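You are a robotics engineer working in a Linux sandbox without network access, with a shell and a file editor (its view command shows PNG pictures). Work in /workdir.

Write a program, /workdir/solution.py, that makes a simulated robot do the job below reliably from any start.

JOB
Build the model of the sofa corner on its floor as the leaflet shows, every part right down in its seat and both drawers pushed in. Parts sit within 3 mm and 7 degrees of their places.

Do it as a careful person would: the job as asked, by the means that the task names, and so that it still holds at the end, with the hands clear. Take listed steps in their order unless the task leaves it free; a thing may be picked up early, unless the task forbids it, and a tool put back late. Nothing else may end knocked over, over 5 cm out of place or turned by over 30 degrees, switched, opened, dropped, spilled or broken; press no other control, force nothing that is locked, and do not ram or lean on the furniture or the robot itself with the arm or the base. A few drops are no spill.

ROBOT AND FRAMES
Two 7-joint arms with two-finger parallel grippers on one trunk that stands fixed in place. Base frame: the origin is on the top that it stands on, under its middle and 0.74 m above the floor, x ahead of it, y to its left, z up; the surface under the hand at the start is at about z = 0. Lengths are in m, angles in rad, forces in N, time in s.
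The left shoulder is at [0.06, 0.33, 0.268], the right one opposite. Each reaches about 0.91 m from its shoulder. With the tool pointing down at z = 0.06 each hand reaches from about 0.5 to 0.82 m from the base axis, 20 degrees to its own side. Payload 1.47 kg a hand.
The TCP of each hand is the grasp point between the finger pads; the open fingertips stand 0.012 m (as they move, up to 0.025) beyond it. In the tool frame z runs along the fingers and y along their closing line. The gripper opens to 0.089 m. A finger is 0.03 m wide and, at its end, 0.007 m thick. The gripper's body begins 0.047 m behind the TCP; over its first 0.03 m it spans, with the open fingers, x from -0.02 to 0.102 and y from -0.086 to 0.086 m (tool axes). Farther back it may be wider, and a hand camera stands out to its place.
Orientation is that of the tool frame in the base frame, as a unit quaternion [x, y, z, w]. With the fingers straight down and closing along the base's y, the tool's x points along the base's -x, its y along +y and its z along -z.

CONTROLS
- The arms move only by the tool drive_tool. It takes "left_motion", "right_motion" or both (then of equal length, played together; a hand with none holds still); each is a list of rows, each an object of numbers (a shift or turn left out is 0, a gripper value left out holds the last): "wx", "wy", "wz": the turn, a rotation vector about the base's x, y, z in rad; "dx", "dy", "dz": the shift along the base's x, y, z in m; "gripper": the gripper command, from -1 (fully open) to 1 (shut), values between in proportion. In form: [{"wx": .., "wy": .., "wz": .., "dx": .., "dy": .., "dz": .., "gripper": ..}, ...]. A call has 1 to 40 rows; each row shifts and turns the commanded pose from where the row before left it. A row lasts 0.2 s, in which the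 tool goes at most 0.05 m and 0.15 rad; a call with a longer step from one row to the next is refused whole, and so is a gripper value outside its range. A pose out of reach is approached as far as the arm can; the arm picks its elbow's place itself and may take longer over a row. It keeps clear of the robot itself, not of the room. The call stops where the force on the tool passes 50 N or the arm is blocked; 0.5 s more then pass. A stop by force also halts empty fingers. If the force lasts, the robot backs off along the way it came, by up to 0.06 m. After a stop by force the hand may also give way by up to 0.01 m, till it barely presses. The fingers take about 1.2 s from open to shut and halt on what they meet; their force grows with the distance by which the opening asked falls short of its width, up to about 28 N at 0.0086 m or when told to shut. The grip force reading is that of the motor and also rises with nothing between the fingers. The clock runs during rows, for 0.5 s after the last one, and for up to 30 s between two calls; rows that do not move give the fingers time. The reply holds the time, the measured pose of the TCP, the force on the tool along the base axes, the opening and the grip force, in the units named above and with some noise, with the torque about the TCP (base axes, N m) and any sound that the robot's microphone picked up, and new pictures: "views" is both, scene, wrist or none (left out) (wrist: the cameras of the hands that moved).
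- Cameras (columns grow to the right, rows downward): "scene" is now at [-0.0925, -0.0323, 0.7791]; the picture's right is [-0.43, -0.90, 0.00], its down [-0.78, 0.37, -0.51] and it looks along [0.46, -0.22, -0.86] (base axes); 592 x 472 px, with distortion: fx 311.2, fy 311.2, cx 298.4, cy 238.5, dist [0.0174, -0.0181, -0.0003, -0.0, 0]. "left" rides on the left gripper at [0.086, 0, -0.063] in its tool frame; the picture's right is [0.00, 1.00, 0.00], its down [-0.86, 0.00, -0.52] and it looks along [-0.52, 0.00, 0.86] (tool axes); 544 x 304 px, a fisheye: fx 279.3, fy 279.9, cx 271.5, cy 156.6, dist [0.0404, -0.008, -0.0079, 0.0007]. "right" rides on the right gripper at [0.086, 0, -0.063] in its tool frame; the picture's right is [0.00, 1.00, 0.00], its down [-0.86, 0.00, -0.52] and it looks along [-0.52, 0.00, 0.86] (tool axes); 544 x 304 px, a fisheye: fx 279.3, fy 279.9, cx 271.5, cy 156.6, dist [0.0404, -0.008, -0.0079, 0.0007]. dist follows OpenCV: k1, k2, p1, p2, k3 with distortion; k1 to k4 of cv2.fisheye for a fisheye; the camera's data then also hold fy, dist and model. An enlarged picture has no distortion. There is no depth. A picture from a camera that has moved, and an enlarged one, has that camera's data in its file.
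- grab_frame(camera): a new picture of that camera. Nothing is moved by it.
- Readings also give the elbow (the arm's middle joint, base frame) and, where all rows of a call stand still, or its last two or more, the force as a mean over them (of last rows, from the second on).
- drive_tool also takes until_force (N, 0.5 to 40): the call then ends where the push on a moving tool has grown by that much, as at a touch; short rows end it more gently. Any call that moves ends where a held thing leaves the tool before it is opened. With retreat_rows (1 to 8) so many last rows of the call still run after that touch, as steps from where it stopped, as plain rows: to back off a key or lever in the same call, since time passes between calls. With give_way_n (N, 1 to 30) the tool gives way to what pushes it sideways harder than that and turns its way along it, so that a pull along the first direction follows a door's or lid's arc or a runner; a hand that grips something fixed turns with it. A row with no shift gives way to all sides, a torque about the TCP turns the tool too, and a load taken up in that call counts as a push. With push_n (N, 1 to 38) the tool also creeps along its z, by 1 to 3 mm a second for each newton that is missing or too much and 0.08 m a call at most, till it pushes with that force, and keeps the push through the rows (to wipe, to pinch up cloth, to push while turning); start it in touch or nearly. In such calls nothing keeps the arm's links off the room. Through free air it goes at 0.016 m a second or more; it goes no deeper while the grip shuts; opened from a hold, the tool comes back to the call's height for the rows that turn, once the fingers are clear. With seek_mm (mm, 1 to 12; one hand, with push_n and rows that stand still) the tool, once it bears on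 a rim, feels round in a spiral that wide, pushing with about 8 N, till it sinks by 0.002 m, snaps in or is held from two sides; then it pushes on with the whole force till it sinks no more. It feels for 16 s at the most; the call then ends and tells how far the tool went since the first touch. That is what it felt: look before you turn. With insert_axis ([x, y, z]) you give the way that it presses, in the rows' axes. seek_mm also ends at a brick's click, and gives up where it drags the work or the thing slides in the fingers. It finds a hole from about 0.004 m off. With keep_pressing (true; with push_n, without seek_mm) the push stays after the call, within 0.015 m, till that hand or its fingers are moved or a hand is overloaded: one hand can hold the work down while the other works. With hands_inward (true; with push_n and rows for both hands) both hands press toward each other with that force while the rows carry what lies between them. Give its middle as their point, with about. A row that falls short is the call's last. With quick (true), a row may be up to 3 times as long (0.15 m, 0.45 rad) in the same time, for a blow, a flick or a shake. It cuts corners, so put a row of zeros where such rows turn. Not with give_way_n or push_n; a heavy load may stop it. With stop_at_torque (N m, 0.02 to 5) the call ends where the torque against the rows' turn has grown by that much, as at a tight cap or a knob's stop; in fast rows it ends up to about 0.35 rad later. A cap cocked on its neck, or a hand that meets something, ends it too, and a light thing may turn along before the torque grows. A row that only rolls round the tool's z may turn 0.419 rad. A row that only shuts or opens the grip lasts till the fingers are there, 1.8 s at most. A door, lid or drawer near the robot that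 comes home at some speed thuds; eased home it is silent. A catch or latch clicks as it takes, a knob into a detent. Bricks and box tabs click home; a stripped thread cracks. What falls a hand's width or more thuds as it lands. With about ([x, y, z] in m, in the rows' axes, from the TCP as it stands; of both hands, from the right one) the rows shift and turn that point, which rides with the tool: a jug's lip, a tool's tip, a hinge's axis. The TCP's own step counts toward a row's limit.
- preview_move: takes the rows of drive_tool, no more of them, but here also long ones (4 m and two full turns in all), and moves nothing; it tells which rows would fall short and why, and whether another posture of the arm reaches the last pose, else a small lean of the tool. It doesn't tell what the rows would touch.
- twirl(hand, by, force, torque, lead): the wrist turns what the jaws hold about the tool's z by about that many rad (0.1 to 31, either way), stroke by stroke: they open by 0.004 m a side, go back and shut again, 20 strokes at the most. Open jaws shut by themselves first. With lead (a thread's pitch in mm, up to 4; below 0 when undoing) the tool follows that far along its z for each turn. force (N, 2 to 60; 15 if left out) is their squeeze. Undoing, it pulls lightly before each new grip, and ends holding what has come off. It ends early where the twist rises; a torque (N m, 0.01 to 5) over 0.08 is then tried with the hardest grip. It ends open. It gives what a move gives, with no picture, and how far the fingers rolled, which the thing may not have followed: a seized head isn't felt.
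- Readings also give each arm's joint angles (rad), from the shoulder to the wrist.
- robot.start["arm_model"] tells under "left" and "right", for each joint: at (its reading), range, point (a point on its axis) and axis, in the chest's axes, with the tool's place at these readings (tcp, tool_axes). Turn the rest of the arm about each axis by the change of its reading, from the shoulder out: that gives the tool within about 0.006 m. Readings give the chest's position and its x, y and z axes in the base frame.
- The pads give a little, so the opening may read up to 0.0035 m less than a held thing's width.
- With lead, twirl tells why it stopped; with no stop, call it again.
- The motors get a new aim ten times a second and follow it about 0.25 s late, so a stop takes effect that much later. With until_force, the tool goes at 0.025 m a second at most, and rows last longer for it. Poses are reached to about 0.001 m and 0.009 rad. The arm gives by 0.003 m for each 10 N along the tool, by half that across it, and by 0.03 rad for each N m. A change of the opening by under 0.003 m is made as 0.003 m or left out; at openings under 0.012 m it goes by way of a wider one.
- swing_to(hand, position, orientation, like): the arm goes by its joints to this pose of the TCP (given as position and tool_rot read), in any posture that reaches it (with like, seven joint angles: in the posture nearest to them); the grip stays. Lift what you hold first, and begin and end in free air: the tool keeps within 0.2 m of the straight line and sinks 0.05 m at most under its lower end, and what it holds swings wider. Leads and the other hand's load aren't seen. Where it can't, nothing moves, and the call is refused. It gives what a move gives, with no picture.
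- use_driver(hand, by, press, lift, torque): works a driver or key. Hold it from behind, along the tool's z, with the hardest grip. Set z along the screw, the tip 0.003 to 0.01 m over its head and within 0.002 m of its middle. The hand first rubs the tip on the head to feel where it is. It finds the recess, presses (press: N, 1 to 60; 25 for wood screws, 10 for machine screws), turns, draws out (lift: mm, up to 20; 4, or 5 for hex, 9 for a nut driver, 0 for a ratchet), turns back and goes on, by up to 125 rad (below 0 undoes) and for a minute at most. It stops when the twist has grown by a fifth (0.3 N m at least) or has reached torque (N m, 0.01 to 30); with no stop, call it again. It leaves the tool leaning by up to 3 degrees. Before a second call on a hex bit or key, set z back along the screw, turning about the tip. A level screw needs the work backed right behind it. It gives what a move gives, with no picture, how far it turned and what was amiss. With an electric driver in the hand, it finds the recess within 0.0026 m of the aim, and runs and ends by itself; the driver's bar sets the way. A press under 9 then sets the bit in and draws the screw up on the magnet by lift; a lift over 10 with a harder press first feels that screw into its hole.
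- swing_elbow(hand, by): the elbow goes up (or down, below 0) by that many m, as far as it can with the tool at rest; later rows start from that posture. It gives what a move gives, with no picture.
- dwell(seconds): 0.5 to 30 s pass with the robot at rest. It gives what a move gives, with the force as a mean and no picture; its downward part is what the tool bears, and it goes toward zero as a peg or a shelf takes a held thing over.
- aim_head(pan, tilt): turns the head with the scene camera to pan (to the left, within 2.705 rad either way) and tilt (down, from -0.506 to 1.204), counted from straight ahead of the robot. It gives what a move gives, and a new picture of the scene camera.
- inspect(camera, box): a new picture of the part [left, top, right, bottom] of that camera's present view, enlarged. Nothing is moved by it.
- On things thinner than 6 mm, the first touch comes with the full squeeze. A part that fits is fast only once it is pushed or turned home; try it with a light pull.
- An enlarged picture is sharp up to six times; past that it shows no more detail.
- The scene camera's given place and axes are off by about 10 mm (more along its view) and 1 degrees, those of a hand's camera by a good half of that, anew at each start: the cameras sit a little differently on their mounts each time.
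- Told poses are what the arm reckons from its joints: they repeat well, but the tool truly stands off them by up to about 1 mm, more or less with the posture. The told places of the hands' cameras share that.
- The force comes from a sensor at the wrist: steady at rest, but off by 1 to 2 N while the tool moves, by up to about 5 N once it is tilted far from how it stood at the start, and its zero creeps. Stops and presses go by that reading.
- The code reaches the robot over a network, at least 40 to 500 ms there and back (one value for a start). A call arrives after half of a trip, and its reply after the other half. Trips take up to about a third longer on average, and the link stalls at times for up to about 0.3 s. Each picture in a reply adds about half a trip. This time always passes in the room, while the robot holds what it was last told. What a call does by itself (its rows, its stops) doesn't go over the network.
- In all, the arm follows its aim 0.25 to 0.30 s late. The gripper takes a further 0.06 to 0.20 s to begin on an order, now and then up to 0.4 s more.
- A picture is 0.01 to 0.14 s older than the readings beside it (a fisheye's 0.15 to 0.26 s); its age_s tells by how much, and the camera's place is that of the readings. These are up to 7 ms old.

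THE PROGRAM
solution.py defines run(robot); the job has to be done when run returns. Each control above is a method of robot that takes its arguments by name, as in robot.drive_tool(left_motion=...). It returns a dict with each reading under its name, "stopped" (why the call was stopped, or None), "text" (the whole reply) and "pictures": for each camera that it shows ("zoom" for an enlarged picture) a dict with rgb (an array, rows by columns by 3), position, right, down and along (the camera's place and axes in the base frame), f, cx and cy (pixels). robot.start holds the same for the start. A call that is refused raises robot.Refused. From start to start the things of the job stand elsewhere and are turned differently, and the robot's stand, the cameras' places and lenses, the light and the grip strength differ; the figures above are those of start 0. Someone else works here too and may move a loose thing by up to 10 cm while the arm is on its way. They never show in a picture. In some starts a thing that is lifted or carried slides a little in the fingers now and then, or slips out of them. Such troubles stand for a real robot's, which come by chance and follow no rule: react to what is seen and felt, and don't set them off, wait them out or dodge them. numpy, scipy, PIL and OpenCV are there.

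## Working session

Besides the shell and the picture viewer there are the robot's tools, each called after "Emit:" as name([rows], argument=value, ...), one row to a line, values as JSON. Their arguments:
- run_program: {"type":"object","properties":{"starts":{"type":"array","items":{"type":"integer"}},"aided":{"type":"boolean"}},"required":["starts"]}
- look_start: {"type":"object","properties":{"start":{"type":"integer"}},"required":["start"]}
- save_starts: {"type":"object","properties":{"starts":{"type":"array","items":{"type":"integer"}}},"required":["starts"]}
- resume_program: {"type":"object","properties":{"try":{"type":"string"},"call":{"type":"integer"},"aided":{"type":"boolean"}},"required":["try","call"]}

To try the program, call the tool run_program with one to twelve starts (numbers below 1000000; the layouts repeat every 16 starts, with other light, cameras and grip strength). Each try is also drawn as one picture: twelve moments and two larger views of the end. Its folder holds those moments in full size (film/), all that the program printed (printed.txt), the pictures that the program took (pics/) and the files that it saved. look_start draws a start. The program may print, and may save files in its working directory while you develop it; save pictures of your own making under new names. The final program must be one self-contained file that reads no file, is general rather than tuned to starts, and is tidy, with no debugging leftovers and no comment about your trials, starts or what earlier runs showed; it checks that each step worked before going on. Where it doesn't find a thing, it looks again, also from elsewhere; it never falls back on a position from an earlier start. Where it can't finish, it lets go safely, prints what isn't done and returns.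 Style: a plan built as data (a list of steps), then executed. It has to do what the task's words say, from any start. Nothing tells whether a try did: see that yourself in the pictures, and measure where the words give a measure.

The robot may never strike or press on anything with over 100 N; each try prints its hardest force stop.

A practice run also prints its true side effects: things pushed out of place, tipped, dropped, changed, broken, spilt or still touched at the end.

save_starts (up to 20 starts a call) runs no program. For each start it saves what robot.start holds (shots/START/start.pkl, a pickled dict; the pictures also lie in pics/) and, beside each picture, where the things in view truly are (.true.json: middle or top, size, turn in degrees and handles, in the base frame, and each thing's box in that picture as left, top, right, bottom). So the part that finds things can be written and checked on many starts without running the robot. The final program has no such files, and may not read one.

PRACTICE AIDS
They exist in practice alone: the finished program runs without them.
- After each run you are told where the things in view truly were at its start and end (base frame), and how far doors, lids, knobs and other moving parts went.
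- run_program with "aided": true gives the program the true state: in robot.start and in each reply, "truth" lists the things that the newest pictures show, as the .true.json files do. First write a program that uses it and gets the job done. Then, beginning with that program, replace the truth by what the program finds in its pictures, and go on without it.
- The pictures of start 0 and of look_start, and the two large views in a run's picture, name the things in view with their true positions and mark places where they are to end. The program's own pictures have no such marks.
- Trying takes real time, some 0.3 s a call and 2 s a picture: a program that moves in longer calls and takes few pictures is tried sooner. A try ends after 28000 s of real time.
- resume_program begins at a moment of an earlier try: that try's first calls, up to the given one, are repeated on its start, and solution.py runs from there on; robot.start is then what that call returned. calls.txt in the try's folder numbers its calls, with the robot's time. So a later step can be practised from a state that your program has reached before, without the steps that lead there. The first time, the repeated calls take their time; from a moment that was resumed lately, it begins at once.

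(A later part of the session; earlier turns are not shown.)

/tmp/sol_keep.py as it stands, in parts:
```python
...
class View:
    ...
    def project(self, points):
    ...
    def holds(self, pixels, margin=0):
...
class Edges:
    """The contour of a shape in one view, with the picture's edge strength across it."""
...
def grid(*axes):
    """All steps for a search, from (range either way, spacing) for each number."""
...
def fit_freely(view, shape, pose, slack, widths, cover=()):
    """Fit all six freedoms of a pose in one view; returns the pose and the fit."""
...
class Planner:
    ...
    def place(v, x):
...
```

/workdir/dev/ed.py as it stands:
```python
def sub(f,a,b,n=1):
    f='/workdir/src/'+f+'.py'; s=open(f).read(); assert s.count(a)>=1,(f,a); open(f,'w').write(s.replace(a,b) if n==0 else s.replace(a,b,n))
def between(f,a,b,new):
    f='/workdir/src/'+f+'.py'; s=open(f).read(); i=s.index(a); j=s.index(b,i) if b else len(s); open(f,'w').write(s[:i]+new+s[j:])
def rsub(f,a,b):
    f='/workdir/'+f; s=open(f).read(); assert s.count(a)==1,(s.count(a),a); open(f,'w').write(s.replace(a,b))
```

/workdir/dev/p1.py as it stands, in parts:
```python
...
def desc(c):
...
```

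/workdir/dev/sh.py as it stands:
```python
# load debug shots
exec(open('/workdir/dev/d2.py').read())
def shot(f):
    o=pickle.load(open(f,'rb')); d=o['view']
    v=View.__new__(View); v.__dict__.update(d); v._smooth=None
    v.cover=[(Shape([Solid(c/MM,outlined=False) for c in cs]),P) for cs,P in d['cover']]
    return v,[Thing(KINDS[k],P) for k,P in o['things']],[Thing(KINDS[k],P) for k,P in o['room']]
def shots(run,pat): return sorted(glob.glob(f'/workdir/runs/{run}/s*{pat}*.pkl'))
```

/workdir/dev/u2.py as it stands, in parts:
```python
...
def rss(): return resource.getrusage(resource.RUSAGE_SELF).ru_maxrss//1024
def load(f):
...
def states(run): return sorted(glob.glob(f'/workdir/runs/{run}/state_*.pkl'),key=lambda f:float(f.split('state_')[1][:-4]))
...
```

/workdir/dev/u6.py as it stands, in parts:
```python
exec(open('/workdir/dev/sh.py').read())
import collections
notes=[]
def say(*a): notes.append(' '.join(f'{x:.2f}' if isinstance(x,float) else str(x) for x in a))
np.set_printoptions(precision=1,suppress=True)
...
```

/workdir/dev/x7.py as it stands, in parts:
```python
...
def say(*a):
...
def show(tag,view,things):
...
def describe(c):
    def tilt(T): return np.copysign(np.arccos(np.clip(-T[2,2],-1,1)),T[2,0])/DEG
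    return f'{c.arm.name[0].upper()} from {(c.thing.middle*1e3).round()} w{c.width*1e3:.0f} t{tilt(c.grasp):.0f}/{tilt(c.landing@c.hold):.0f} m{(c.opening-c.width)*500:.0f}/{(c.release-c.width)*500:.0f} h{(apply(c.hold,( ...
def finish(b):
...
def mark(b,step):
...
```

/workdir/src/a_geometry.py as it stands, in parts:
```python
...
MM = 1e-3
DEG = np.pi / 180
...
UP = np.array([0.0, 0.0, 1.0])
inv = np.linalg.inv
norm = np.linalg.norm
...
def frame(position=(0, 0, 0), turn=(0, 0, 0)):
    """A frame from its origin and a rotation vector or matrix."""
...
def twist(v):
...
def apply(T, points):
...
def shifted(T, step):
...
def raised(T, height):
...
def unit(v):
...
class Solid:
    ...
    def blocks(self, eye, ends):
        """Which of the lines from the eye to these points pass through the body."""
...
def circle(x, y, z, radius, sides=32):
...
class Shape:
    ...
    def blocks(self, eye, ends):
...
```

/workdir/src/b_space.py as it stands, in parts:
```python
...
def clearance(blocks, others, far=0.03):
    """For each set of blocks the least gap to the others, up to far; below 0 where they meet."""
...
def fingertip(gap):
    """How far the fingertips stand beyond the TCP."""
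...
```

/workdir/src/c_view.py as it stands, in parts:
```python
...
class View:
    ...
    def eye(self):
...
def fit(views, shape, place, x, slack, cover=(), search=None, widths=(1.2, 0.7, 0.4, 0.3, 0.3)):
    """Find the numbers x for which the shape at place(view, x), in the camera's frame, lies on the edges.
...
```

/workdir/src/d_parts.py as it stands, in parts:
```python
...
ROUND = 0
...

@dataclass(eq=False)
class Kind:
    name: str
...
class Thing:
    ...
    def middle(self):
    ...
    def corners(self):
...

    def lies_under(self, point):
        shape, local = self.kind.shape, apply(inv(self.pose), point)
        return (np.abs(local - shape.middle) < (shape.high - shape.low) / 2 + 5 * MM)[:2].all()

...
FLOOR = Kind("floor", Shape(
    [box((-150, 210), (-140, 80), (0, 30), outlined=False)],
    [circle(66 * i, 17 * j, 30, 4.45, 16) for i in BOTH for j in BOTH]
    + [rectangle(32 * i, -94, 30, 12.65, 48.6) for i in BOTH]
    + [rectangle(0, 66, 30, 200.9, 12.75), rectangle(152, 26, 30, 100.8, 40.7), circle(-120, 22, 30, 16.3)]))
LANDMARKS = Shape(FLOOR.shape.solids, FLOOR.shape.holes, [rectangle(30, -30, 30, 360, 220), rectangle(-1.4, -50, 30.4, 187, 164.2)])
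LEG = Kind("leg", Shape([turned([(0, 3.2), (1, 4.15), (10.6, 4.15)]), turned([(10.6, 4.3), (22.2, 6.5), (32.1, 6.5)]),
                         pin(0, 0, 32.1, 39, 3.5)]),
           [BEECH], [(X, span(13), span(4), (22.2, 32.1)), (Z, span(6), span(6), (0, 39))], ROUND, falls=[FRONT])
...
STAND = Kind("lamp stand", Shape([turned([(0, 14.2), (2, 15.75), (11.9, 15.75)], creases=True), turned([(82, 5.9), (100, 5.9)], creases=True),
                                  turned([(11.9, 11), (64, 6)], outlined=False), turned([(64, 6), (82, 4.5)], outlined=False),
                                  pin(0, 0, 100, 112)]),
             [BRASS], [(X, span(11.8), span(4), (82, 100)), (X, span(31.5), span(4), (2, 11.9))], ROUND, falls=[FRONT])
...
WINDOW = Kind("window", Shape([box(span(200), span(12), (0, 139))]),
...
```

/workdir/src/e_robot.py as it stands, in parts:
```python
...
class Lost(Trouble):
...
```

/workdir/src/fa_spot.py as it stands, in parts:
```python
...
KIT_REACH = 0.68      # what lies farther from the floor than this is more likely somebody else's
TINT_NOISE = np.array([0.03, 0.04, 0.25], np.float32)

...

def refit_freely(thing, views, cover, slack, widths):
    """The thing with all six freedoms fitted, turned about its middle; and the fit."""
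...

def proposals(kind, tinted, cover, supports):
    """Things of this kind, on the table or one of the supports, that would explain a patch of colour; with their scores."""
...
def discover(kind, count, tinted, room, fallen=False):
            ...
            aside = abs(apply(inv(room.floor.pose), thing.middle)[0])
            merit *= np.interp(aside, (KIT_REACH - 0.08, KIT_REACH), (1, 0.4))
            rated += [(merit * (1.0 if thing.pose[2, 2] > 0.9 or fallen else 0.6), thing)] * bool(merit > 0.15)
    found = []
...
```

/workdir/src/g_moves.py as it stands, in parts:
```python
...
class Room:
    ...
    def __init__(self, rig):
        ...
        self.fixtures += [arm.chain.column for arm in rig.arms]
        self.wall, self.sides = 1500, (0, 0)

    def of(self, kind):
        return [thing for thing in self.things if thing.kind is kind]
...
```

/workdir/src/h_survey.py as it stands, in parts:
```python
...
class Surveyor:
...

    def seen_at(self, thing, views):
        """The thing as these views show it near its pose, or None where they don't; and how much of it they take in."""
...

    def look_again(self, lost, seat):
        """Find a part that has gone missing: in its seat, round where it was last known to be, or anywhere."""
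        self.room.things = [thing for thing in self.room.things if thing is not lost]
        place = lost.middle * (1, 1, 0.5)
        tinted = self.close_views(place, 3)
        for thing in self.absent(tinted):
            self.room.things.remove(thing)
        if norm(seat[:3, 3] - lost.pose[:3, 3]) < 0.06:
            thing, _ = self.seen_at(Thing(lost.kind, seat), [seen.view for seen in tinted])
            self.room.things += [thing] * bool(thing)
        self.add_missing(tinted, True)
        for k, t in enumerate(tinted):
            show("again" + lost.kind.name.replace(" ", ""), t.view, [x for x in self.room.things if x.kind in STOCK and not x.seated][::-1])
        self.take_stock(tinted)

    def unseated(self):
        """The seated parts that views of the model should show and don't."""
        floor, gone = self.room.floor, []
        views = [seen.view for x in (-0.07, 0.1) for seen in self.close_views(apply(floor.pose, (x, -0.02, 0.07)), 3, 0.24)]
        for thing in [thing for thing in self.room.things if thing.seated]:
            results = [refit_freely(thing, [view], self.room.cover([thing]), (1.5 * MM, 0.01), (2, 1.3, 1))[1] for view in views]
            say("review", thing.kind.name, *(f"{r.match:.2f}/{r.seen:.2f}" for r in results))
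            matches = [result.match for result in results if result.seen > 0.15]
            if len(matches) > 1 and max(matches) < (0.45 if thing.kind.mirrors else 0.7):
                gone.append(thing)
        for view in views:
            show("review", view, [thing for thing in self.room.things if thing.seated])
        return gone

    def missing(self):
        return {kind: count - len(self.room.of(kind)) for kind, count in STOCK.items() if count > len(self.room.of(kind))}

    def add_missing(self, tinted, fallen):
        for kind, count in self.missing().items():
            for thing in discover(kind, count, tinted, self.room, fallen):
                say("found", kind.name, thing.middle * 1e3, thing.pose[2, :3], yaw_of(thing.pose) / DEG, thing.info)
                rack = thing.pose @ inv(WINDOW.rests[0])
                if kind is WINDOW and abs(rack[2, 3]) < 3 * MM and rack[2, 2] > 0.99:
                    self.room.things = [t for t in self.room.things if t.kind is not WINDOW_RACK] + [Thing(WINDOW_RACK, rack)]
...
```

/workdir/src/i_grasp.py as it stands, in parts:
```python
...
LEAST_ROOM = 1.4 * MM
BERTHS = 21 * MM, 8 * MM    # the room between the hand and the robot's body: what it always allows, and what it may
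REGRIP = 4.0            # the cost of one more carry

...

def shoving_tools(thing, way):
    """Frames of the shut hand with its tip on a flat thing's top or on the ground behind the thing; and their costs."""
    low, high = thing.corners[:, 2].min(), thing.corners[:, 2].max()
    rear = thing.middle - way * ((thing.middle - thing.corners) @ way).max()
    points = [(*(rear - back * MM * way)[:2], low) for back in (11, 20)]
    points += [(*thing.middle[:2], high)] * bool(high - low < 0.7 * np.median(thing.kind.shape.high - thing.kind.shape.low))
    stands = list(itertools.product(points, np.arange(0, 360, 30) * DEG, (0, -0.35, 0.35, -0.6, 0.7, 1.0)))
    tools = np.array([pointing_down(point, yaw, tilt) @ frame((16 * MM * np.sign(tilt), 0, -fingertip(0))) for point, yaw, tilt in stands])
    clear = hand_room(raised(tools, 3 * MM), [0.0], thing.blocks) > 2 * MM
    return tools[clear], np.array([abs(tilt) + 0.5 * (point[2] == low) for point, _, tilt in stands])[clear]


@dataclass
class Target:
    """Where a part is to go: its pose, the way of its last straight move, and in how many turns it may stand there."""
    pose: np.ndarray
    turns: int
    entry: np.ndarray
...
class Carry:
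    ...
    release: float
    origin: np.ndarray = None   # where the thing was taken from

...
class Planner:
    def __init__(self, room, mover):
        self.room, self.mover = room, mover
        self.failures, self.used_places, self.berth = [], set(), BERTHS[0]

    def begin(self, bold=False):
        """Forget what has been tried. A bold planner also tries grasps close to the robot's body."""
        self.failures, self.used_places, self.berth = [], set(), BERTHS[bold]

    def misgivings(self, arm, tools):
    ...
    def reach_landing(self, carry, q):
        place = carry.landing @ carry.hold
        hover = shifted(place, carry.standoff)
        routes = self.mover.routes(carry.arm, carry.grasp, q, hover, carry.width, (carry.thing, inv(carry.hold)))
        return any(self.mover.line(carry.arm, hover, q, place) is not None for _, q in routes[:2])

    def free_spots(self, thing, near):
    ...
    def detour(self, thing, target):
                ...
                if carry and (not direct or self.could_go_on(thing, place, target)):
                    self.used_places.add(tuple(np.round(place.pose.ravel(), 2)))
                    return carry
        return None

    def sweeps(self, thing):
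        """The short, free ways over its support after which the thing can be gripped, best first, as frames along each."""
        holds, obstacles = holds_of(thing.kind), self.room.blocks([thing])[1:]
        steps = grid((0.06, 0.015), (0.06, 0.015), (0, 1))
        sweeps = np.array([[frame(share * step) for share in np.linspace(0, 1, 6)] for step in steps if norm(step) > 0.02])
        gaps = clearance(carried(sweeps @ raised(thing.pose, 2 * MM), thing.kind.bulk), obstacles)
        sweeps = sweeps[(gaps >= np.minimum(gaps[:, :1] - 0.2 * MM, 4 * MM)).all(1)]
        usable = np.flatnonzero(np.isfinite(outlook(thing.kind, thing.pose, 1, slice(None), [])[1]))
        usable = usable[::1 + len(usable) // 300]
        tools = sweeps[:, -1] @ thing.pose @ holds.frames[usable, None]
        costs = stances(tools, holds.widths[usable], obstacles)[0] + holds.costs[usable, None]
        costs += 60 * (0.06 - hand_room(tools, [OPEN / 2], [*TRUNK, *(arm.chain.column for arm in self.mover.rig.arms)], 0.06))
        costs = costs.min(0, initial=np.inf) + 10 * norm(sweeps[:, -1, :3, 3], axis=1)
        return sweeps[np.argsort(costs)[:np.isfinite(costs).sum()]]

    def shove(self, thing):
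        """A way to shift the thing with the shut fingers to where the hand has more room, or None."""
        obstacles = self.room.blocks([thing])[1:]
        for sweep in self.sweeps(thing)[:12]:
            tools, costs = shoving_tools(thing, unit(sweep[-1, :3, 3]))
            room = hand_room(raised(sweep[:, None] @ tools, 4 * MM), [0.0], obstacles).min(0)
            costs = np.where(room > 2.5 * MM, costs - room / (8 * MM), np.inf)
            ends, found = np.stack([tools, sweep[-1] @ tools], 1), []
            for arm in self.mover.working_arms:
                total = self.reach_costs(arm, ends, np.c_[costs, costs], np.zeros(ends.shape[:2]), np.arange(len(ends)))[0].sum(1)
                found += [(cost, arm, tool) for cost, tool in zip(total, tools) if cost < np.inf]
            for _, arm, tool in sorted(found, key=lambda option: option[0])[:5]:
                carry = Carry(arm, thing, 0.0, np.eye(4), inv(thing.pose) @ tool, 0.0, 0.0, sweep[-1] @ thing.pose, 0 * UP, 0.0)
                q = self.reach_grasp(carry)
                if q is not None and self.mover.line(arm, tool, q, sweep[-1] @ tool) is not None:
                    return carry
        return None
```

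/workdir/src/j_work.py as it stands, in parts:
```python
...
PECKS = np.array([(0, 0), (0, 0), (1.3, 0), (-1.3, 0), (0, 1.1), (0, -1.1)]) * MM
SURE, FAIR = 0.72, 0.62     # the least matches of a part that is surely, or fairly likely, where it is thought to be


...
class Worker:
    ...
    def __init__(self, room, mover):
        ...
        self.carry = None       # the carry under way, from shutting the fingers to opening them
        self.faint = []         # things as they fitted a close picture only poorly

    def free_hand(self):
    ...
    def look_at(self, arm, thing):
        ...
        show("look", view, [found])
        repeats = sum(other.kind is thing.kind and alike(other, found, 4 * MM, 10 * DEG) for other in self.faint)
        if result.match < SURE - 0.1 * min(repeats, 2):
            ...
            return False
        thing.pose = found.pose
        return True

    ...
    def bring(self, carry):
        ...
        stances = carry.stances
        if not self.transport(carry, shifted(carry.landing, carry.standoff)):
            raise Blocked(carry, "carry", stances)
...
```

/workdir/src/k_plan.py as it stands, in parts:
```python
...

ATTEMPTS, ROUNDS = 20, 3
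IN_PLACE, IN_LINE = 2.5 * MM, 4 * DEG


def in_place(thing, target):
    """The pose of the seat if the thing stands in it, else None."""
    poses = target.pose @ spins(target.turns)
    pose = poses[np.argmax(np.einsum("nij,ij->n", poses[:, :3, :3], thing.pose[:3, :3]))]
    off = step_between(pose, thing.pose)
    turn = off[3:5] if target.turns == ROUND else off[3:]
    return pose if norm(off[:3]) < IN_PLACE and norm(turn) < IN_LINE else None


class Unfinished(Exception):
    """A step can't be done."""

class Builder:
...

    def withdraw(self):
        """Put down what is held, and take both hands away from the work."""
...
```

```bash
cd /workdir && cp -r src dev/src_ctx_backup && python - <<'E'
exec(open('/workdir/dev/ed.py').read())
between('k_plan','ATTEMPTS, ROUNDS','    def withdraw','''ATTEMPTS = 26           # looks and carries for one step
WATCHFUL = 6            # in so many of them, other loose parts are also checked on the way


class Unfinished(Exception):
    """A step can't be done."""


class Builder:
    """Works through the plan."""

    def __init__(self, robot):
        self.rig = Rig(robot)
        self.room = Room(self.rig)
        self.mover = Mover(self.rig, self.room)
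        self.surveyor = Surveyor(self.rig, self.room, self.mover)
        self.planner = Planner(self.room, self.mover)
        self.worker = Worker(self.room, self.mover)
        self.done = {}          # for each step that is done, the part in its seat
        self.attempts = collections.Counter()
        self.lost = []          # parts to be looked for before anything else is done
        self.handled = False    # whether a part has been handled since the model was last looked over
        self.shaken = False     # whether something may have knocked the model since then

    def get_ready(self):
        self.surveyor.find_floor()
        self.surveyor.calibrate_hands()
        self.surveyor.calibrate_head()
        self.surveyor.find_leaflet()
        self.surveyor.survey()

    @property
    def undone(self):
        return [step for step in PLAN if step.name not in self.done]

    def target(self, step):
        carrier = self.room.of(step.carrier)[0].pose
        return Target(carrier @ frame(np.array(step.seat) * MM), step.kind.turns, carrier[:3, :3] @ np.array(step.travel) * MM)

    def open_steps(self, kind):
        """The steps not yet done for parts of this kind whose seats are there to be filled."""
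        return [step for step in self.undone if step.kind is kind
                and (step.carrier is FLOOR or any(thing.seated for thing in self.room.of(step.carrier)))]

    def fetch(self, carry, watchful):
        """Pick a part up and bring it to just before its landing."""
        self.worker.approach(carry)
        for thing in self.surveyor.absent([self.surveyor.hand_view(carry.arm)]) if watchful else ():
            raise Lost(thing, "has been moved")
        self.worker.pick(carry)
        self.worker.bring(carry)

    def advance(self, step, watchful):
        """Take a part to the seat, or make it easier to take there."""
        if not self.room.loose(step.kind):
            self.surveyor.take_stock()
        parts, target = self.room.loose(step.kind), self.target(step)
        if not parts:
            raise Unfinished(f"no {step.kind.name} is to be seen")
        for thing in parts:
            if thing.doubt:
                self.surveyor.settle_doubt(thing)
        self.handled = True
        carry = self.planner.choose(parts, target)
        say(carry and carry.purpose, carry and describe(carry), "to", carry and carry.landing[:3, 3] * 1e3, carry and carry.landing[2, :3])
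        if not carry:
            self.planner.begin(bold=True)
            raise Lost(parts[0], "can't be taken as it was seen")
        if carry.purpose == "shove":
            self.worker.approach(carry)
            self.worker.shove(carry)
            self.lost.append(carry.thing)
            return
        self.fetch(carry, watchful)
        if carry.purpose == "seat":
            self.worker.seat(carry, self.room.of(step.carrier)[0], target.entry)
            self.note_seated(carry.thing)
        else:
            self.worker.set_down(carry, carry.landing, carry.release)

    def note_seated(self, thing):
        """Count the step as done in whose seat the thing stands, if there is one."""
        for step in self.open_steps(thing.kind):
            pose = in_place(thing, self.target(step))
            if pose is not None:
                thing.pose, thing.seated, self.done[step.name] = pose, True, thing

    def recover(self, lost):
        """Find a part again, in a seat near where it was lost or elsewhere."""
        seats = [self.target(step) for step in self.open_steps(lost.kind)]
        self.surveyor.look_again(lost, min(seats, key=lambda seat: norm(seat.pose[:3, 3] - lost.pose[:3, 3]), default=None))
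        for thing in self.room.loose(lost.kind):
            self.note_seated(thing)

    def review(self):
        """Look the model over, and take the parts that seem to have left their seats off the list of what is done."""
        gone = self.surveyor.unseated()
        self.handled = self.shaken = False
        for step in reversed(PLAN):
            if self.done.get(step.name) in gone:
                print(f"{step.name}: it needs a closer look.")
                self.lost.append(self.done.pop(step.name))
                self.lost[-1].seated = False

    def attempt(self, step):
        """Do the next thing that is needed for this step."""
        self.attempts[step.name] += 1
        if self.attempts[step.name] > ATTEMPTS:
            raise Unfinished(f"the {step.name} could not be put in its seat")
        mark(self, step)
        try:
            self.worker.free_hand()
            if self.lost:
                self.recover(self.lost.pop())
            elif self.shaken and self.done:
                self.review()
            else:
                self.advance(step, self.attempts[step.name] <= WATCHFUL)
        except Trouble as trouble:
            print(f"{step.name}: {trouble}.")
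            say("TROUBLE", trouble)
            self.planner.failures += trouble.blame
            self.shaken |= isinstance(trouble, Disturbed)
            if isinstance(trouble, Lost):
                self.shaken |= bool(clearance(trouble.thing.blocks, raised_over(self.room.floor), 0.2) < 0.1)
                self.lost.append(trouble.thing)

    def build(self):
        """Work on the first step that isn't done, till a last look bears out that all are."""
        self.get_ready()
        while self.undone:
            step = self.undone[0]
            self.planner.begin()
            while self.undone[:1] == [step]:
                self.attempt(step)
            if self.handled and not self.undone:
                self.review()

''')
sub('k_plan',"bool(clearance(trouble.thing.blocks, raised_over(self.room.floor), 0.2) < 0.1)","self.room.floor.lies_under(trouble.thing.middle, 0.1)")
sub('d_parts','def lies_under(self, point):','def lies_under(self, point, margin=5 * MM):')
sub('d_parts','/ 2 + 5 * MM)[:2].all()','/ 2 + margin)[:2].all()')
sub('k_plan','@dataclass\nclass Step','@dataclass(eq=False)\nclass Step')

# planner
sub('i_grasp','BERTHS = 21 * MM, 8 * MM ','BERTHS = 21 * MM, 2 * MM ')
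between('i_grasp','def shoving_tools','@dataclass\nclass Target','''def shoving_tools(thing, way):
    """Frames of the shut hand with its tip on a flat thing's top or on the ground behind the thing; and their costs."""
    low, high = thing.corners[:, 2].min(), thing.corners[:, 2].max()
    rear = thing.middle - way * ((thing.middle - thing.corners) @ way).max()
    points = [(*(rear - back * MM * way)[:2], low) for back in (5, 12, 22)]
    points += [(*thing.middle[:2], high)] * bool(high - low < 0.7 * np.median(thing.kind.shape.high - thing.kind.shape.low))
    leans = [(0, 0, 0)] + [(lean * np.cos(a), lean * np.sin(a), 0) for lean in (0.35, 0.65, 0.95) for a in np.arange(0, 360, 45) * DEG]
    turns = np.array([frame(turn=lean) @ pointing_down((0, 0, 0), yaw) for lean in leans for yaw in np.arange(0, 360, 30) * DEG])
    lowest = np.c_[np.clip(-10 * turns[:, 2, :2], -1, 1) * (16 * MM, 7 * MM), np.full(len(turns), fingertip(0))]
    turns[:, :3, 3] = -np.einsum("nij,nj->ni", turns[:, :3, :3], lowest)
    tools = np.concatenate([frame(point) @ turns for point in points])
    costs = np.arccos(np.clip(-tools[:, 2, 2], -1, 1)) + np.repeat([0.5 * (z == low) for _, _, z in points], len(turns))
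    clear = hand_room(raised(tools, 3 * MM), [0.0], thing.blocks) > 2 * MM
    return tools[clear], costs[clear]


''')
sub('i_grasp','''@dataclass
class Carry:''','''def in_place(thing, target):
    """The pose of the seat if the thing stands in it, else None."""
    poses = target.pose @ spins(target.turns)
    pose = poses[np.argmax(np.einsum("nij,ij->n", poses[:, :3, :3], thing.pose[:3, :3]))]
    off = step_between(pose, thing.pose)
    turn = off[3:5] if target.turns == ROUND else off[3:]
    return pose if norm(off[:3]) < IN_PLACE and norm(turn) < IN_LINE else None


@dataclass
class Carry:''')
sub('i_grasp',"REGRIP = 4.0 ","IN_PLACE, IN_LINE = 2.5 * MM, 4 * DEG\nREGRIP = 4.0 ")
sub('i_grasp','''    origin: np.ndarray = None ''','''    purpose: str = "seat"       # or "set down", or "shove"
    origin: np.ndarray = None ''')
sub('i_grasp','''        self.failures, self.used_places, self.berth = [], set(), BERTHS[0]

''','''        self.begin()

''')
sub('i_grasp','''self.berth = [], set(), BERTHS[bold]
''','''self.shoves, self.berth = [], set(), 0, BERTHS[bold]

    def choose(self, parts, target):
        """The carry that best brings one of these parts nearer to the target, or None."""
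        makeshifts = [self.shove, self.clearing][::1 if self.shoves < 2 else -1]
        plans = [functools.partial(self.carry, target=target), functools.partial(self.detour, target=target), *makeshifts]
        return next(filter(None, (plan(thing) for plan in plans for thing in parts)), None)
''')
sub('i_grasp','''                    self.used_places.add(tuple(np.round(place.pose.ravel(), 2)))
                    return carry
        return None
''','''                    self.used_places.add(tuple(np.round(place.pose.ravel(), 2)))
                    carry.purpose = "set down"
                    return carry
        return None

    def clearing(self, thing):
        """A carry that takes a loose neighbour of the thing out of the hand's way, or None."""
        def nearness(other):
            return clearance(other.blocks, thing.blocks, 0.2) - 0.5 * other.top

        others = [other for other in self.room.things if other.kind.grips and not other.seated and other is not thing]
        for other in sorted(others, key=nearness):
            carry = nearness(other) < 0.05 and other.kind is not WINDOW and self.detour(other, Target(other.pose, own_turns(other.kind), -2 * MM * UP))
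            if carry:
                return carry
        return None
''')
sub('i_grasp','grid((0.06, 0.015), (0.06, 0.015), (0, 1))','grid((0.09, 0.015), (0.09, 0.015), (0, 1))')
sub('i_grasp','np.linspace(0, 1, 6)] for step in steps if norm(step) > 0.02])','np.linspace(0, 1, 8)] for step in steps if 0.02 < norm(step) < 0.11])')
between('i_grasp','    def shove(self, thing)',None,'''    def shove(self, thing):
        """A way to shift the thing with the shut fingers to where the hand has more room, or None."""
        obstacles = self.room.blocks([thing])[1:]
        for sweep in self.sweeps(thing)[:16]:
            tools, costs = shoving_tools(thing, unit(sweep[-1, :3, 3]))
            for along in sweep:
                room = hand_room(raised(along @ tools, 4 * MM), [0.0], obstacles)
                tools, costs = tools[room > 2.5 * MM], (costs - room / (8 * MM) / len(sweep))[room > 2.5 * MM]
            ends, found = np.stack([tools, sweep[-1] @ tools], 1), []
            for arm in self.mover.working_arms:
                total = self.reach_costs(arm, ends, np.c_[costs, costs], np.zeros(ends.shape[:2]), np.arange(len(ends)))[0].sum(1)
                found += [(cost, arm, tool) for cost, tool in zip(total, tools) if cost < np.inf]
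            for _, arm, tool in sorted(found, key=lambda option: option[0])[:5]:
                carry = Carry(arm, thing, 0.0, np.eye(4), inv(thing.pose) @ tool, 0.0, 0.0, sweep[-1] @ thing.pose, 0 * UP, 0.0, "shove")
                q = self.reach_grasp(carry)
                if q is not None and self.mover.line(arm, tool, q, sweep[-1] @ tool) is not None:
                    self.shoves += 1
                    return carry
        return None
''')
E
head -22 src/a_geometry.py
```

```text
import functools
import itertools
from dataclasses import dataclass

import cv2
import numpy as np
from scipy.optimize import least_squares
from scipy.spatial import ConvexHull
from scipy.spatial.transform import Rotation

MM = 1e-3
DEG = np.pi / 180
BOTH = (-1, 1)
UP = np.array([0.0, 0.0, 1.0])
inv = np.linalg.inv
norm = np.linalg.norm


# ---------------------------------------------------------------------------
# Frames: 4 x 4 matrices
# ---------------------------------------------------------------------------
```

```bash
cd /workdir && python - <<'E'
exec(open('/workdir/dev/ed.py').read())
sub('a_geometry','import functools\n','import collections\nimport functools\n')
between('h_survey','    def seen_at','    def missing','''    def look_again(self, lost, seat):
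        """Find a part that has gone missing: in or on a seat, round where it was last known to be, or anywhere."""
        self.room.things = [thing for thing in self.room.things if thing is not lost]
        self.room.losses.append(lost)
        tinted = self.close_views(lost.middle * (1, 1, 0.5), 3)
        for thing in self.absent(tinted):
            self.room.things.remove(thing)
        views, cover, known = [seen.view for seen in tinted], self.room.cover(), self.room.of(lost.kind)
        near = seat is not None and norm(seat.pose[:3, 3] - lost.pose[:3, 3]) < 0.06
        caught, match = find_at_seat(lost.kind, seat, views, cover) if near else (None, 0.0)
        if match < CERTAIN:
            self.add_missing(tinted, True)
        rivals = [thing for thing in self.room.of(lost.kind) if thing not in known]
        if match > max([FAIR] + [refit_freely(thing, views, cover, (1 * MM, 0.01), CLOSING)[1].match for thing in rivals]):
            self.room.things = [thing for thing in self.room.things if thing not in rivals] + [caught]
        for k, t in enumerate(tinted):
            show("again" + lost.kind.name.replace(" ", ""), t.view, [x for x in self.room.things if x.kind in STOCK and not x.seated][::-1])
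        self.add_missing(tinted, True)
        self.take_stock(tinted)

    def unseated(self):
        """The seated parts that views of the model don't bear out."""
        floor, gone = self.room.floor, []
        views = [seen.view for x in (-0.07, 0.1) for seen in self.close_views(apply(floor.pose, (x, -0.02, 0.07)), 3, 0.24)]
        for thing in [thing for thing in self.room.things if thing.seated]:
            shape, cover = thing.kind.seated_shape, self.room.cover([thing])
            results = [refit_freely(thing, [view], cover, (1.5 * MM, 0.01), (2, 1.3, 1), shape)[1] for view in views]
            showing = [view for view, result in zip(views, results) if result.seen > 0.15]
            found = refit_freely(thing, showing, cover, (3 * MM, 0.03), (3, *CLOSING), shape)[0]
            say("review", thing.kind.name, *(f"{r.match:.2f}/{r.seen:.2f}" for r in results), (found.middle - thing.middle) * 1e3)
            faint = max((r.match for r in results if r.seen > 0.15), default=0) < (0.45 if thing.kind.mirrors else 0.7)
            if len(showing) > 1 and (faint or norm(found.middle - thing.middle) > IN_PLACE):
                gone.append(thing)
        for view in views:
            show("review", view, [thing for thing in self.room.things if thing.seated])
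        return gone

''')
between('fa_spot','def refit_freely','def proposals','''def refit_freely(thing, views, cover, slack, widths, shape=None):
    """The thing with all six freedoms fitted, turned about its middle; and the fit."""
    centre = frame(thing.middle)

    def pose(x):
        return centre @ twist(x) @ inv(centre) @ thing.pose

    found = fit(views, shape or thing.kind.shape, lambda v, x: inv(v.T) @ pose(x), np.zeros(6), np.repeat(slack, 3), cover, widths=widths)
    return Thing(thing.kind, pose(found.x)), found


def find_at_seat(kind, seat, views, cover):
    """A part as these views show it in a seat or, if that is clearly more like them, caught on its way in; and the match."""
    thing, best = refit_freely(Thing(kind, seat.pose), views, cover, (2 * MM, 0.03), CLOSING, kind.seated_shape)
    say("at seat", kind.name, best.x * 1e3, best.match, best.seen)
    if best.match >= CERTAIN:
        return thing, best.match
    tip = 0.16 * (seat.entry[2] != 0)
    slack = np.array([3 * MM, 3 * MM, 3 * MM, 0.1, 0.1, 1e-6 if kind.turns == ROUND else 0.05])
    steps = grid((2 * MM, 1 * MM), (2 * MM, 1 * MM), (3 * MM, 1 * MM), (tip / 2, 0.02), (tip / 2, 0.02), (0, 1))
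    search, fits = (steps, 4 * MM + tip * kind.shape.radius, 0.8 * MM), []
    for back, (x, y) in itertools.product(np.arange(3 * MM, norm(seat.entry) + 3 * MM, 5 * MM), grid((tip, 0.16), (tip, 0.16))):
        start = shifted(seat.pose, -back * unit(seat.entry)) @ frame(turn=(x, y, 0))
        found = fit(views, kind.seated_shape, lambda v, x: inv(v.T) @ start @ twist(x), np.zeros(6), slack, cover, search, CLOSING[1:])
        fits.append((found, start @ twist(found.x)))
    found, pose = max(fits, key=lambda pair: pair[0].evidence)
    say("caught", step_between(seat.pose, pose) * 1e3, found.match)
    return (Thing(kind, pose), found.match) if found.match > best.match + 0.08 else (thing, best.match)


''')
sub('fa_spot','TINT_NOISE = ','''CERTAIN, SURE, FAIR = 0.8, 0.72, 0.62       # the least matches of a part that is where it is thought to be, by how likely that is
CLOSING = (2, 1.3, 1, 0.8)      # mm: how far from an outline its edges are sought, in the rounds of a fit to several views
TINT_NOISE = ''')
sub('j_work','''SURE, FAIR = 0.72, 0.62     # the least matches of a part that is surely, or fairly likely, where it is thought to be
''','')
sub('fa_spot','''(1, 0.4))
''','''(1, 0.4)) * 0.7 ** max(room.times_lost(thing) - 1, 0)
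''')
sub('g_moves','''        self.wall, self.sides = 1500, (0, 0)
''','''        self.wall, self.sides = 1500, (0, 0)
        self.losses = []        # parts as they were thought to stand when they had to be looked for again
''')
sub('g_moves','''    @property
    def floor(self):''','''    def times_lost(self, thing):
        return sum(other.kind is thing.kind and alike(other, thing, 10 * MM, 20 * DEG) for other in self.losses)

    @property
    def floor(self):''')
sub('j_work','''        self.faint = []         # things as they fitted a close picture only poorly
''','')
between('j_work','        repeats = sum(other.kind','        thing.pose = found.pose\n        return True','''        if result.match < SURE - 0.1 * min(self.room.times_lost(found), 2):
            return False
''')
sub('j_work','''        if not self.transport(carry, shifted(carry.landing, carry.standoff)):''','''        if not carry.lined_up and not self.transport(carry, shifted(carry.landing, carry.standoff)):''')
sub('i_grasp','''    @property
    def stances(self):''','''    @property
    def lined_up(self):
        """Whether the thing already lies on a level way into its seat, from which it can't be lifted."""
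        off = step_between(self.landing, self.thing.pose)
        nearest_point = np.clip(off[:3] @ self.standoff / (self.standoff @ self.standoff), 0, 1) * self.standoff
        return abs(self.standoff[2]) < 1 * MM and norm(off[:3] - nearest_point) < 4 * MM and norm(off[3:]) < 0.15

    @property
    def stances(self):''')
sub('i_grasp','''        hover = shifted(place, carry.standoff)
''','''        hover = shifted(place, carry.standoff)
        if carry.lined_up:
            return self.mover.line(carry.arm, carry.grasp, q, hover) is not None
''')
rsub('dev/x7.py','''c.arm.name[0].upper()} from''','''c.arm.name[0].upper()} {c.thing.kind.name} from''')
E
python dev/build.py dev/x7.py >/dev/null; python dev/names.py
cat > dev/v2.py <<'E'
exec(open('/workdir/dev/u2.py').read().split('if __name__=="__main__" and')[0])
for run,name in (('035_start26','front right leg'),('035_start16','table top')):
  rig,room,mv,pl=load(states(run)[-1]); st,tg=target(room,name); th=room.loose(st.kind)[0]
  for bold in (0,1):
    pl.begin(bold)
    for nm,f in (('carry',lambda:pl.carry(th,tg)),('detour',lambda:pl.detour(th,tg)),('shove',lambda:pl.shove(th)),('clear',lambda:pl.clearing(th))):
        t0=time.time(); c=f(); print(run,bold,nm,c and (c.thing.kind.name,desc(c),c.thing.middle.round(3),c.landing[:3,3].round(3),c.grasp[:3,2].round(2)),round(time.time()-t0),rss(),flush=True)
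E
python dev/v2.py
```

```text
undefined {'STATE'}
unused ['run']
035_start26 0 carry None 3 162
035_start26 0 detour None 16 162
035_start26 0 shove None 1 162
035_start26 0 clear None 0 162
035_start26 1 carry None 3 162
035_start26 1 detour None 14 162
035_start26 1 shove ('leg', 'L w0 t37/37 m0/0 h[-35, 3, 16] so0', array([ 0.15, -0.29,  0.01]), array([ 0.12, -0.21,  0.  ]), array([-0.  , -0.61, -0.8 ])) 1 162
035_start26 1 clear None 0 162
035_start16 0 carry None 1 162
035_start16 0 detour None 11 162
035_start16 0 shove None 0 162
035_start16 0 clear ('sideboard', 'R w40 t-0/-0 m9/9 h[0, 0, 59] so14', array([ 0.33, -0.55,  0.04]), array([0.4 , 0.15, 0.  ]), array([-0.,  0., -1.])) 5 162
035_start16 1 carry None 1 162
035_start16 1 detour None 11 162
035_start16 1 shove None 0 162
035_start16 1 clear ('sideboard', 'R w40 t-0/-0 m9/9 h[0, 0, 59] so14', array([ 0.33, -0.55,  0.04]), array([0.4 , 0.15, 0.  ]), array([-0.,  0., -1.])) 4 162
```

```bash
cd /workdir && cat > dev/v3.py <<'E'
exec(open('/workdir/dev/u2.py').read().split('if __name__=="__main__" and')[0])
exec(open('/workdir/dev/sh.py').read().split('\n',2)[2])
def say(*a): print('   ',*[f'{x:.2f}' if isinstance(x,float) else x for x in a])
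def seatfit(fs,name):
    rig,room,mv,pl=load(fs[0]); st,tg=target(room,name)
    room.things=[t for t in room.things if t.kind is not st.kind or t.seated]
    views=[shot(f)[0] for f in fs]; t0=time.time()
    th,m=find_at_seat(st.kind,tg,views,room.cover()); print(fs[0].split('runs/')[1],name,round(m,2),in_place(th,tg) is not None,round(time.time()-t0,1),'s')
    return views,th
def draw(views,th,out):
    ims=[]
    for v in views:
        im=v.rgb[...,::-1].copy(); e=Edges(v,th.kind.shape,inv(v.T)@th.pose,0.001)
        for p in e.pixels: cv2.circle(im,tuple(map(int,np.round(p))),1,(0,0,255),-1)
        c=v.project(th.middle).astype(int); ims.append(cv2.resize(cv2.getRectSubPix(im,(200,200),tuple(map(float,c)))[::-1,::-1],None,fx=2,fy=2))
    return np.hstack(ims)
if __name__=='__main__':
    import re
    for run in sorted(glob.glob('/workdir/runs/03[05]_start*')):
        fs=sorted(glob.glob(run+'/s*again*.pkl'))
        for k in range(0,len(fs)-2,3):
            g=fs[k:k+3]; kind=re.search(r'again([a-z]+)_',g[0]).group(1)
            s=pickle.load(open(g[0],'rb'))['state']; name=next(st.name for st in PLAN if st.name not in s['done'] and st.kind.name.replace(' ','')==kind)
            rig,room,mv,pl=load(g[0]); st,tg=target(room,name); v=shot(g[0])[0]
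            if v.holds(v.project(tg.pose[:3,3]),200) and run.endswith(('28','18','20','19','22')): seatfit(g,name)
E
python dev/v3.py 2>&1 | tail -60
```

```text
    at seat drawer [ 0.42  0.27  1.46  5.42  9.18 -2.47] 0.54 0.87
    caught [-2.79 -0.77 -1.18 45.29 -3.63  7.23] 0.52
035_start20/s090_againdrawer_legrack.pkl right drawer 0.54 True 0.7 s
    at seat trestle [ 0.16  0.07 -2.36  5.82  3.85 -4.41] 0.55 0.82
    caught [   1.1    -1.41   -0.54  -62.95 -112.43  -29.9 ] 0.52
035_start22/s049_againtrestle_trestle.pkl right trestle 0.55 True 3.5 s
    at seat trestle [ -0.47   0.48   1.47 -15.04   5.23  -2.71] 0.55 0.82
    caught [ -6.74   0.08   5.72  -7.86 226.6    7.43] 0.85
035_start28/s053_againtrestle_lampshade.pkl right trestle 0.85 False 3.2 s
```

```bash
cd /workdir && cat > dev/v4.py <<'E'
exec(open('/workdir/dev/v3.py').read().split("if __name__=='__main__':\n    import re")[0])
fs=sorted(glob.glob('/workdir/runs/035_start18/s07[012]_again*.pkl'))
rig,room,mv,pl=load(fs[0]); st,tg=target(room,'lamp stand'); room.things=[t for t in room.things if t.kind is not STAND]
print(find_at_seat(STAND,tg,[shot(f)[0] for f in fs],room.cover())[1])
import collections; D=collections.defaultdict(list)
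for run in sorted(glob.glob('/workdir/runs/035_start*')):
    fs=sorted(glob.glob(run+'/s*review*.pkl'))[:6]
    if not fs: continue
    rig,room,mv,pl=load(fs[0]); views=[shot(f)[0] for f in fs]
    for thing in [t for t in room.things if t.seated]:
        shape, cover = thing.kind.seated_shape, room.cover([thing])
        results = [refit_freely(thing, [view], cover, (1.5 * MM, 0.01), (2, 1.3, 1), shape)[1] for view in views]
        showing = [view for view, result in zip(views, results) if result.seen > 0.15]
        found,r = refit_freely(thing, showing, cover, (3 * MM, 0.03), (3, *CLOSING), shape)
        D[thing.kind.name].append(f"{max((r.match for r in results if r.seen > 0.15), default=0):.2f}/{r.match:.2f}/{norm(found.middle-thing.middle)*1e3:.1f}({len(showing)})")
for k,v in D.items(): print(k,' '.join(v))
E
python dev/v4.py
```

```text
    at seat lamp stand [ -0.04  -0.37  -2.25  23.08 -10.35  -0.22] 0.58 0.72
    caught [   2.04    1.91   -1.9   123.   -126.91   -0.32] 0.71
0.7068968466808723
window 0.97/0.89/0.9(6) 1.00/0.80/6.6(6) 0.98/0.87/1.2(6) 0.99/0.82/0.8(6) 1.00/0.83/0.3(6)
base 0.99/0.99/1.3(3) 1.00/0.99/1.4(4) 1.00/0.98/1.7(4) 0.99/0.99/1.5(4) 1.00/0.99/1.9(4)
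sideboard 0.94/0.74/1.0(4) 0.98/0.82/0.7(4) 0.95/0.77/1.0(5) 0.98/0.77/1.0(5) 0.99/0.85/1.2(4)
table top 0.99/0.94/1.0(6) 0.99/0.91/0.9(6) 0.99/0.96/1.0(6) 0.99/0.89/0.8(6) 0.99/0.91/0.7(6)
pad 1.00/0.80/1.6(6) 0.99/0.82/1.2(6) 0.99/0.92/1.3(6) 1.00/0.89/1.4(6) 1.00/0.75/1.9(6) 0.99/0.87/1.5(6) 0.99/0.86/1.4(6) 1.00/0.90/0.7(6) 0.99/0.91/2.3(6) 1.00/0.91/2.3(6)
armrest 0.99/0.85/1.3(4) 0.99/0.86/1.7(6) 1.00/0.91/1.7(6) 1.00/0.95/1.9(6) 1.00/0.86/1.7(6) 0.99/0.94/2.1(6) 0.99/0.87/1.6(6) 0.99/0.90/1.7(6) 1.00/0.86/1.9(6) 1.00/0.85/2.0(6)
drawer 0.95/0.85/1.1(5) 0.99/0.89/1.1(4) 0.98/0.91/1.2(4) 0.99/0.97/1.6(4) 0.99/0.96/1.9(5) 0.99/0.91/1.9(4) 0.99/0.93/0.9(5) 0.96/0.83/1.4(4) 0.99/0.98/1.2(4) 0.97/0.96/1.9(4)
lamp stand 0.95/0.95/1.5(1) 0.99/0.80/1.6(2) 0.94/0.94/1.6(1) 0.95/0.85/1.2(2) 0.99/0.85/1.5(2)
vase 0.98/0.96/1.0(4) 1.00/0.95/0.8(4) 0.99/0.97/1.4(4) 0.99/0.95/1.0(4) 0.99/0.98/1.0(4)
lampshade 0.97/0.92/1.1(4) 0.97/0.94/0.3(4) 0.96/0.92/0.9(4) 0.98/0.91/0.8(3) 0.98/0.93/0.7(4)
trestle 0.71/0.71/1.4(3) 0.74/0.74/1.2(3) 0.89/0.76/1.0(4) 0.84/0.76/0.7(3) 0.83/0.73/1.3(3) 0.76/0.67/1.0(3) 0.92/0.73/0.9(4) 0.79/0.73/0.4(3) 0.94/0.77/0.8(4) 0.80/0.75/0.3(2)
leg 0.00/0.00/0.0(0) 0.00/0.00/0.0(0) 0.00/0.00/0.0(0) 0.00/0.00/0.0(0) 0.00/0.00/0.0(0) 0.00/0.00/0.0(0) 0.00/0.00/0.0(0) 0.00/0.00/0.0(0) 0.00/0.00/0.0(0) 0.00/0.00/0.0(0) 0.00/0.00/0.0(0) 0.00/0.00/0.0(0) 0.00/0.00/0.0(0) 0.00/0.00/0.0(0) 0.00/0.00/0.0(0) 0.00/0.00/0.0(0) 0.00/0.00/0.0(0) 0.00/0.00/0.0(0) 0.00/0.00/0.0(0) 0.00/0.00/0.0(0)
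back 0.99/0.86/1.5(6) 0.97/0.85/1.5(6) 0.99/0.93/1.6(6) 0.98/0.82/1.1(6) 0.99/0.89/1.6(6)
```

```bash
cd /workdir && sed -n 1,62p src/c_view.py | grep -v '^$' && sed -n '/^def fit_freely/,/^def sight_floor/p' src/f_sight.py
```

```text
# ---------------------------------------------------------------------------
# Pictures, and the fit of shapes to their edges
# ---------------------------------------------------------------------------
class View:
    """A picture with its camera; fix is the camera's true frame in its told one."""
    def __init__(self, picture, fix=np.eye(4), cover=()):
        self.rgb = picture.get("rgb")
        self.size = np.array(self.rgb.shape[1::-1])
        axes = np.array([picture["right"], picture["down"], picture["along"]]).T
        self.told = frame(picture["position"], Rotation.from_matrix(axes).as_matrix())
        self.T = self.told @ fix
        self.focal = np.array([picture["f"], picture.get("fy", picture["f"])])
        self.centre = np.array([picture["cx"], picture["cy"]])
        self.lens, self.dist = picture.get("model"), picture.get("dist")
        self.cover = list(cover)
        self.bounds = np.array([(0, 0), self.size - 1], float)
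        self._smooth = None
    @property
    def eye(self):
        return self.T[:3, 3]
    def pixel(self, local):
        """Pixels of points given in the camera's frame."""
        side, depth = local[..., :2], local[..., 2:]
        if self.lens == "fisheye":
            off = np.maximum(norm(side, axis=-1, keepdims=True), 1e-9)
            angle = np.arctan2(off, depth)
            plane = side / off * angle * np.polyval([*self.dist[3::-1], 1], np.minimum(angle ** 2, 1.7))
        else:
            plane = side / np.maximum(depth, 1e-4)
            if self.lens:
                plane = plane * np.polyval([*self.dist[1::-1], 1], np.minimum(dot(plane, plane), 2))[..., None]
        return plane * self.focal + self.centre
    def project(self, points):
        return self.pixel(apply(inv(self.T), points))
    def holds(self, pixels, margin=0):
        return ((pixels > self.bounds[0] + margin) & (pixels < self.bounds[1] - margin)).all(-1)
    def covered(self, points, cover=()):
        """Which points lie behind the fingers or other known things."""
        hit = np.zeros(len(points), bool)
        for shape, T in [*self.cover, *cover]:
            hit |= shape.blocks(apply(inv(T), self.eye), apply(inv(T), points))
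        return hit
    @property
    def smooth(self):
        if self._smooth is None:
            self._smooth = cv2.GaussianBlur(self.rgb.astype(np.float32), (0, 0), 0.8)
        return self._smooth
def sample(image, pixels):
    pixels = np.atleast_3d(pixels).astype(np.float32) if pixels.ndim == 3 else pixels[None].astype(np.float32)
    return cv2.remap(image, pixels[..., 0], pixels[..., 1], cv2.INTER_LINEAR, borderMode=cv2.BORDER_REPLICATE)
def fit_freely(view, shape, pose, slack, widths, cover=()):
    """Fit all six freedoms of a pose in one view; returns the pose and the fit."""
    found = fit([view], shape, lambda v, x: inv(v.T) @ pose @ twist(x), np.zeros(6), slack, cover=cover, widths=widths)
    return pose @ twist(found.x), found


def sight_floor(view, guess, reach, turn):
```

```bash
cd /workdir && cat > dev/v4.py <<'E'
exec(open('/workdir/dev/v3.py').read().split("if __name__=='__main__':\n    import re")[0])
import collections; D=collections.defaultdict(list)
for run in sorted(glob.glob('/workdir/runs/035_start*')):
    fs=sorted(glob.glob(run+'/s*review*.pkl'))[:6]
    if not fs: continue
    rig,room,mv,pl=load(fs[0]); views=[shot(f)[0] for f in fs]; fl=room.floor
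    for v in views:
        seen,r=fit_freely(v, LANDMARKS, fl.pose, np.array([1.5, 1.5, 1.5, 3, 3, 4]) * MM, (2,1.2, 0.7, 0.5), room.cover([fl]))
        if run.endswith('19') or run.endswith('22'): print(r.x*1e3,round(r.match,2),round(r.seen,2))
        v.T=fl.pose@inv(seen)@v.T
    for thing in [t for t in room.things if t.seated and t.kind is not LEG]:
        shape, cover = thing.kind.seated_shape, room.cover([thing])
        results = [refit_freely(thing, [view], cover, (1.5 * MM, 0.01), (2, 1.3, 1), shape)[1] for view in views]
        showing = [view for view, result in zip(views, results) if result.seen > 0.15]
        found,r = refit_freely(thing, showing, cover, (3 * MM, 0.03), CLOSING, shape)
        d=(found.middle-thing.middle)*1e3
        D[thing.kind.name].append(f"{r.match:.2f}/{norm(d):.1f}/{d[2]:.1f}")
for k,v in D.items(): print(k,' '.join(v))
E
python dev/v4.py
```

```text
[-0.06 -0.12 -0.03 -0.02  0.43 -0.12] 0.8 0.25
[-0.09 -0.52  0.04  0.2   0.16  0.1 ] 0.71 0.29
[-0.18 -0.4   0.06 -0.12 -0.68  0.81] 0.87 0.4
[-0.03  0.15 -0.19 -0.26  0.66  0.24] 0.89 0.35
[-0.13 -0.55  0.26  0.19  0.42  0.2 ] 0.71 0.31
[ 0.28 -0.01  0.07 -0.08 -0.16 -0.41] 0.82 0.2
[-0.17  0.28 -0.33  0.01  0.16 -0.06] 0.93 0.27
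[-0.23 -0.07 -0.31  0.27 -0.27 -0.49] 0.8 0.26
[-0.12 -0.01 -0.19  0.29 -0.19 -0.07] 0.81 0.47
[-0.05 -0.23 -0.11  0.06  0.41 -0.89] 0.91 0.33
[ 0.56  0.24 -0.25  0.32  0.67 -1.14] 0.85 0.41
[-0.07 -0.25 -0.52  0.47  0.08 -0.17] 0.71 0.27
window 0.87/0.7/0.1 0.45/1.7/1.2 0.93/0.8/0.1 0.86/0.7/0.1 0.88/0.3/-0.0
base 0.99/1.3/0.5 0.84/3.2/3.0 0.99/1.4/0.3 0.99/1.1/-0.1 0.99/1.2/-0.1
sideboard 0.75/1.6/-0.9 0.82/0.7/0.1 0.77/1.2/-0.6 0.77/0.7/-0.3 0.84/0.8/-0.0
table top 0.92/1.1/-0.0 0.91/0.9/0.1 0.96/0.9/0.0 0.88/1.0/0.1 0.92/0.3/0.1
pad 0.81/1.6/-0.5 0.79/1.5/-0.8 0.92/1.3/-0.4 0.90/1.6/-0.1 0.83/1.8/-0.6 0.87/1.5/-0.6 0.90/1.3/-0.7 0.90/0.7/-0.2 0.90/1.7/-0.8 0.91/1.8/-0.3
armrest 0.87/1.5/-0.8 0.87/2.0/-0.7 0.92/1.7/-0.6 0.96/1.9/-0.2 0.89/2.0/-0.7 0.93/2.0/-0.5 0.88/1.5/-0.8 0.91/1.9/-0.3 0.87/1.2/-0.8 0.87/1.6/-0.3
drawer 0.88/1.4/-0.6 0.88/1.3/-0.6 0.96/1.3/0.2 0.96/1.8/0.2 0.97/1.7/-0.5 0.98/1.6/-0.6 0.94/0.8/-0.3 0.85/1.2/-0.3 0.95/0.8/-0.3 0.90/1.6/-0.1
lamp stand 0.95/1.2/0.3 0.80/1.5/-1.4 0.94/1.3/-0.1 0.92/1.1/-0.5 0.89/1.3/-1.2
vase 0.95/1.1/-0.1 0.93/1.7/1.2 0.96/1.5/-0.1 0.96/0.8/0.2 0.98/0.8/0.3
lampshade 0.92/1.2/-0.1 0.93/0.4/0.2 0.94/0.9/-0.1 0.91/1.1/0.2 0.93/0.4/-0.0
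trestle 0.69/1.0/0.6 0.73/0.8/0.6 0.75/1.2/1.1 0.76/0.9/0.7 0.75/1.0/0.7 0.66/1.0/0.5 0.77/1.2/1.0 0.73/0.7/-0.0 0.77/1.1/1.0 0.74/0.3/0.2
back 0.86/1.5/0.1 0.84/1.6/0.4 0.93/1.5/-0.0 0.79/1.3/0.3 0.88/1.3/0.1
```

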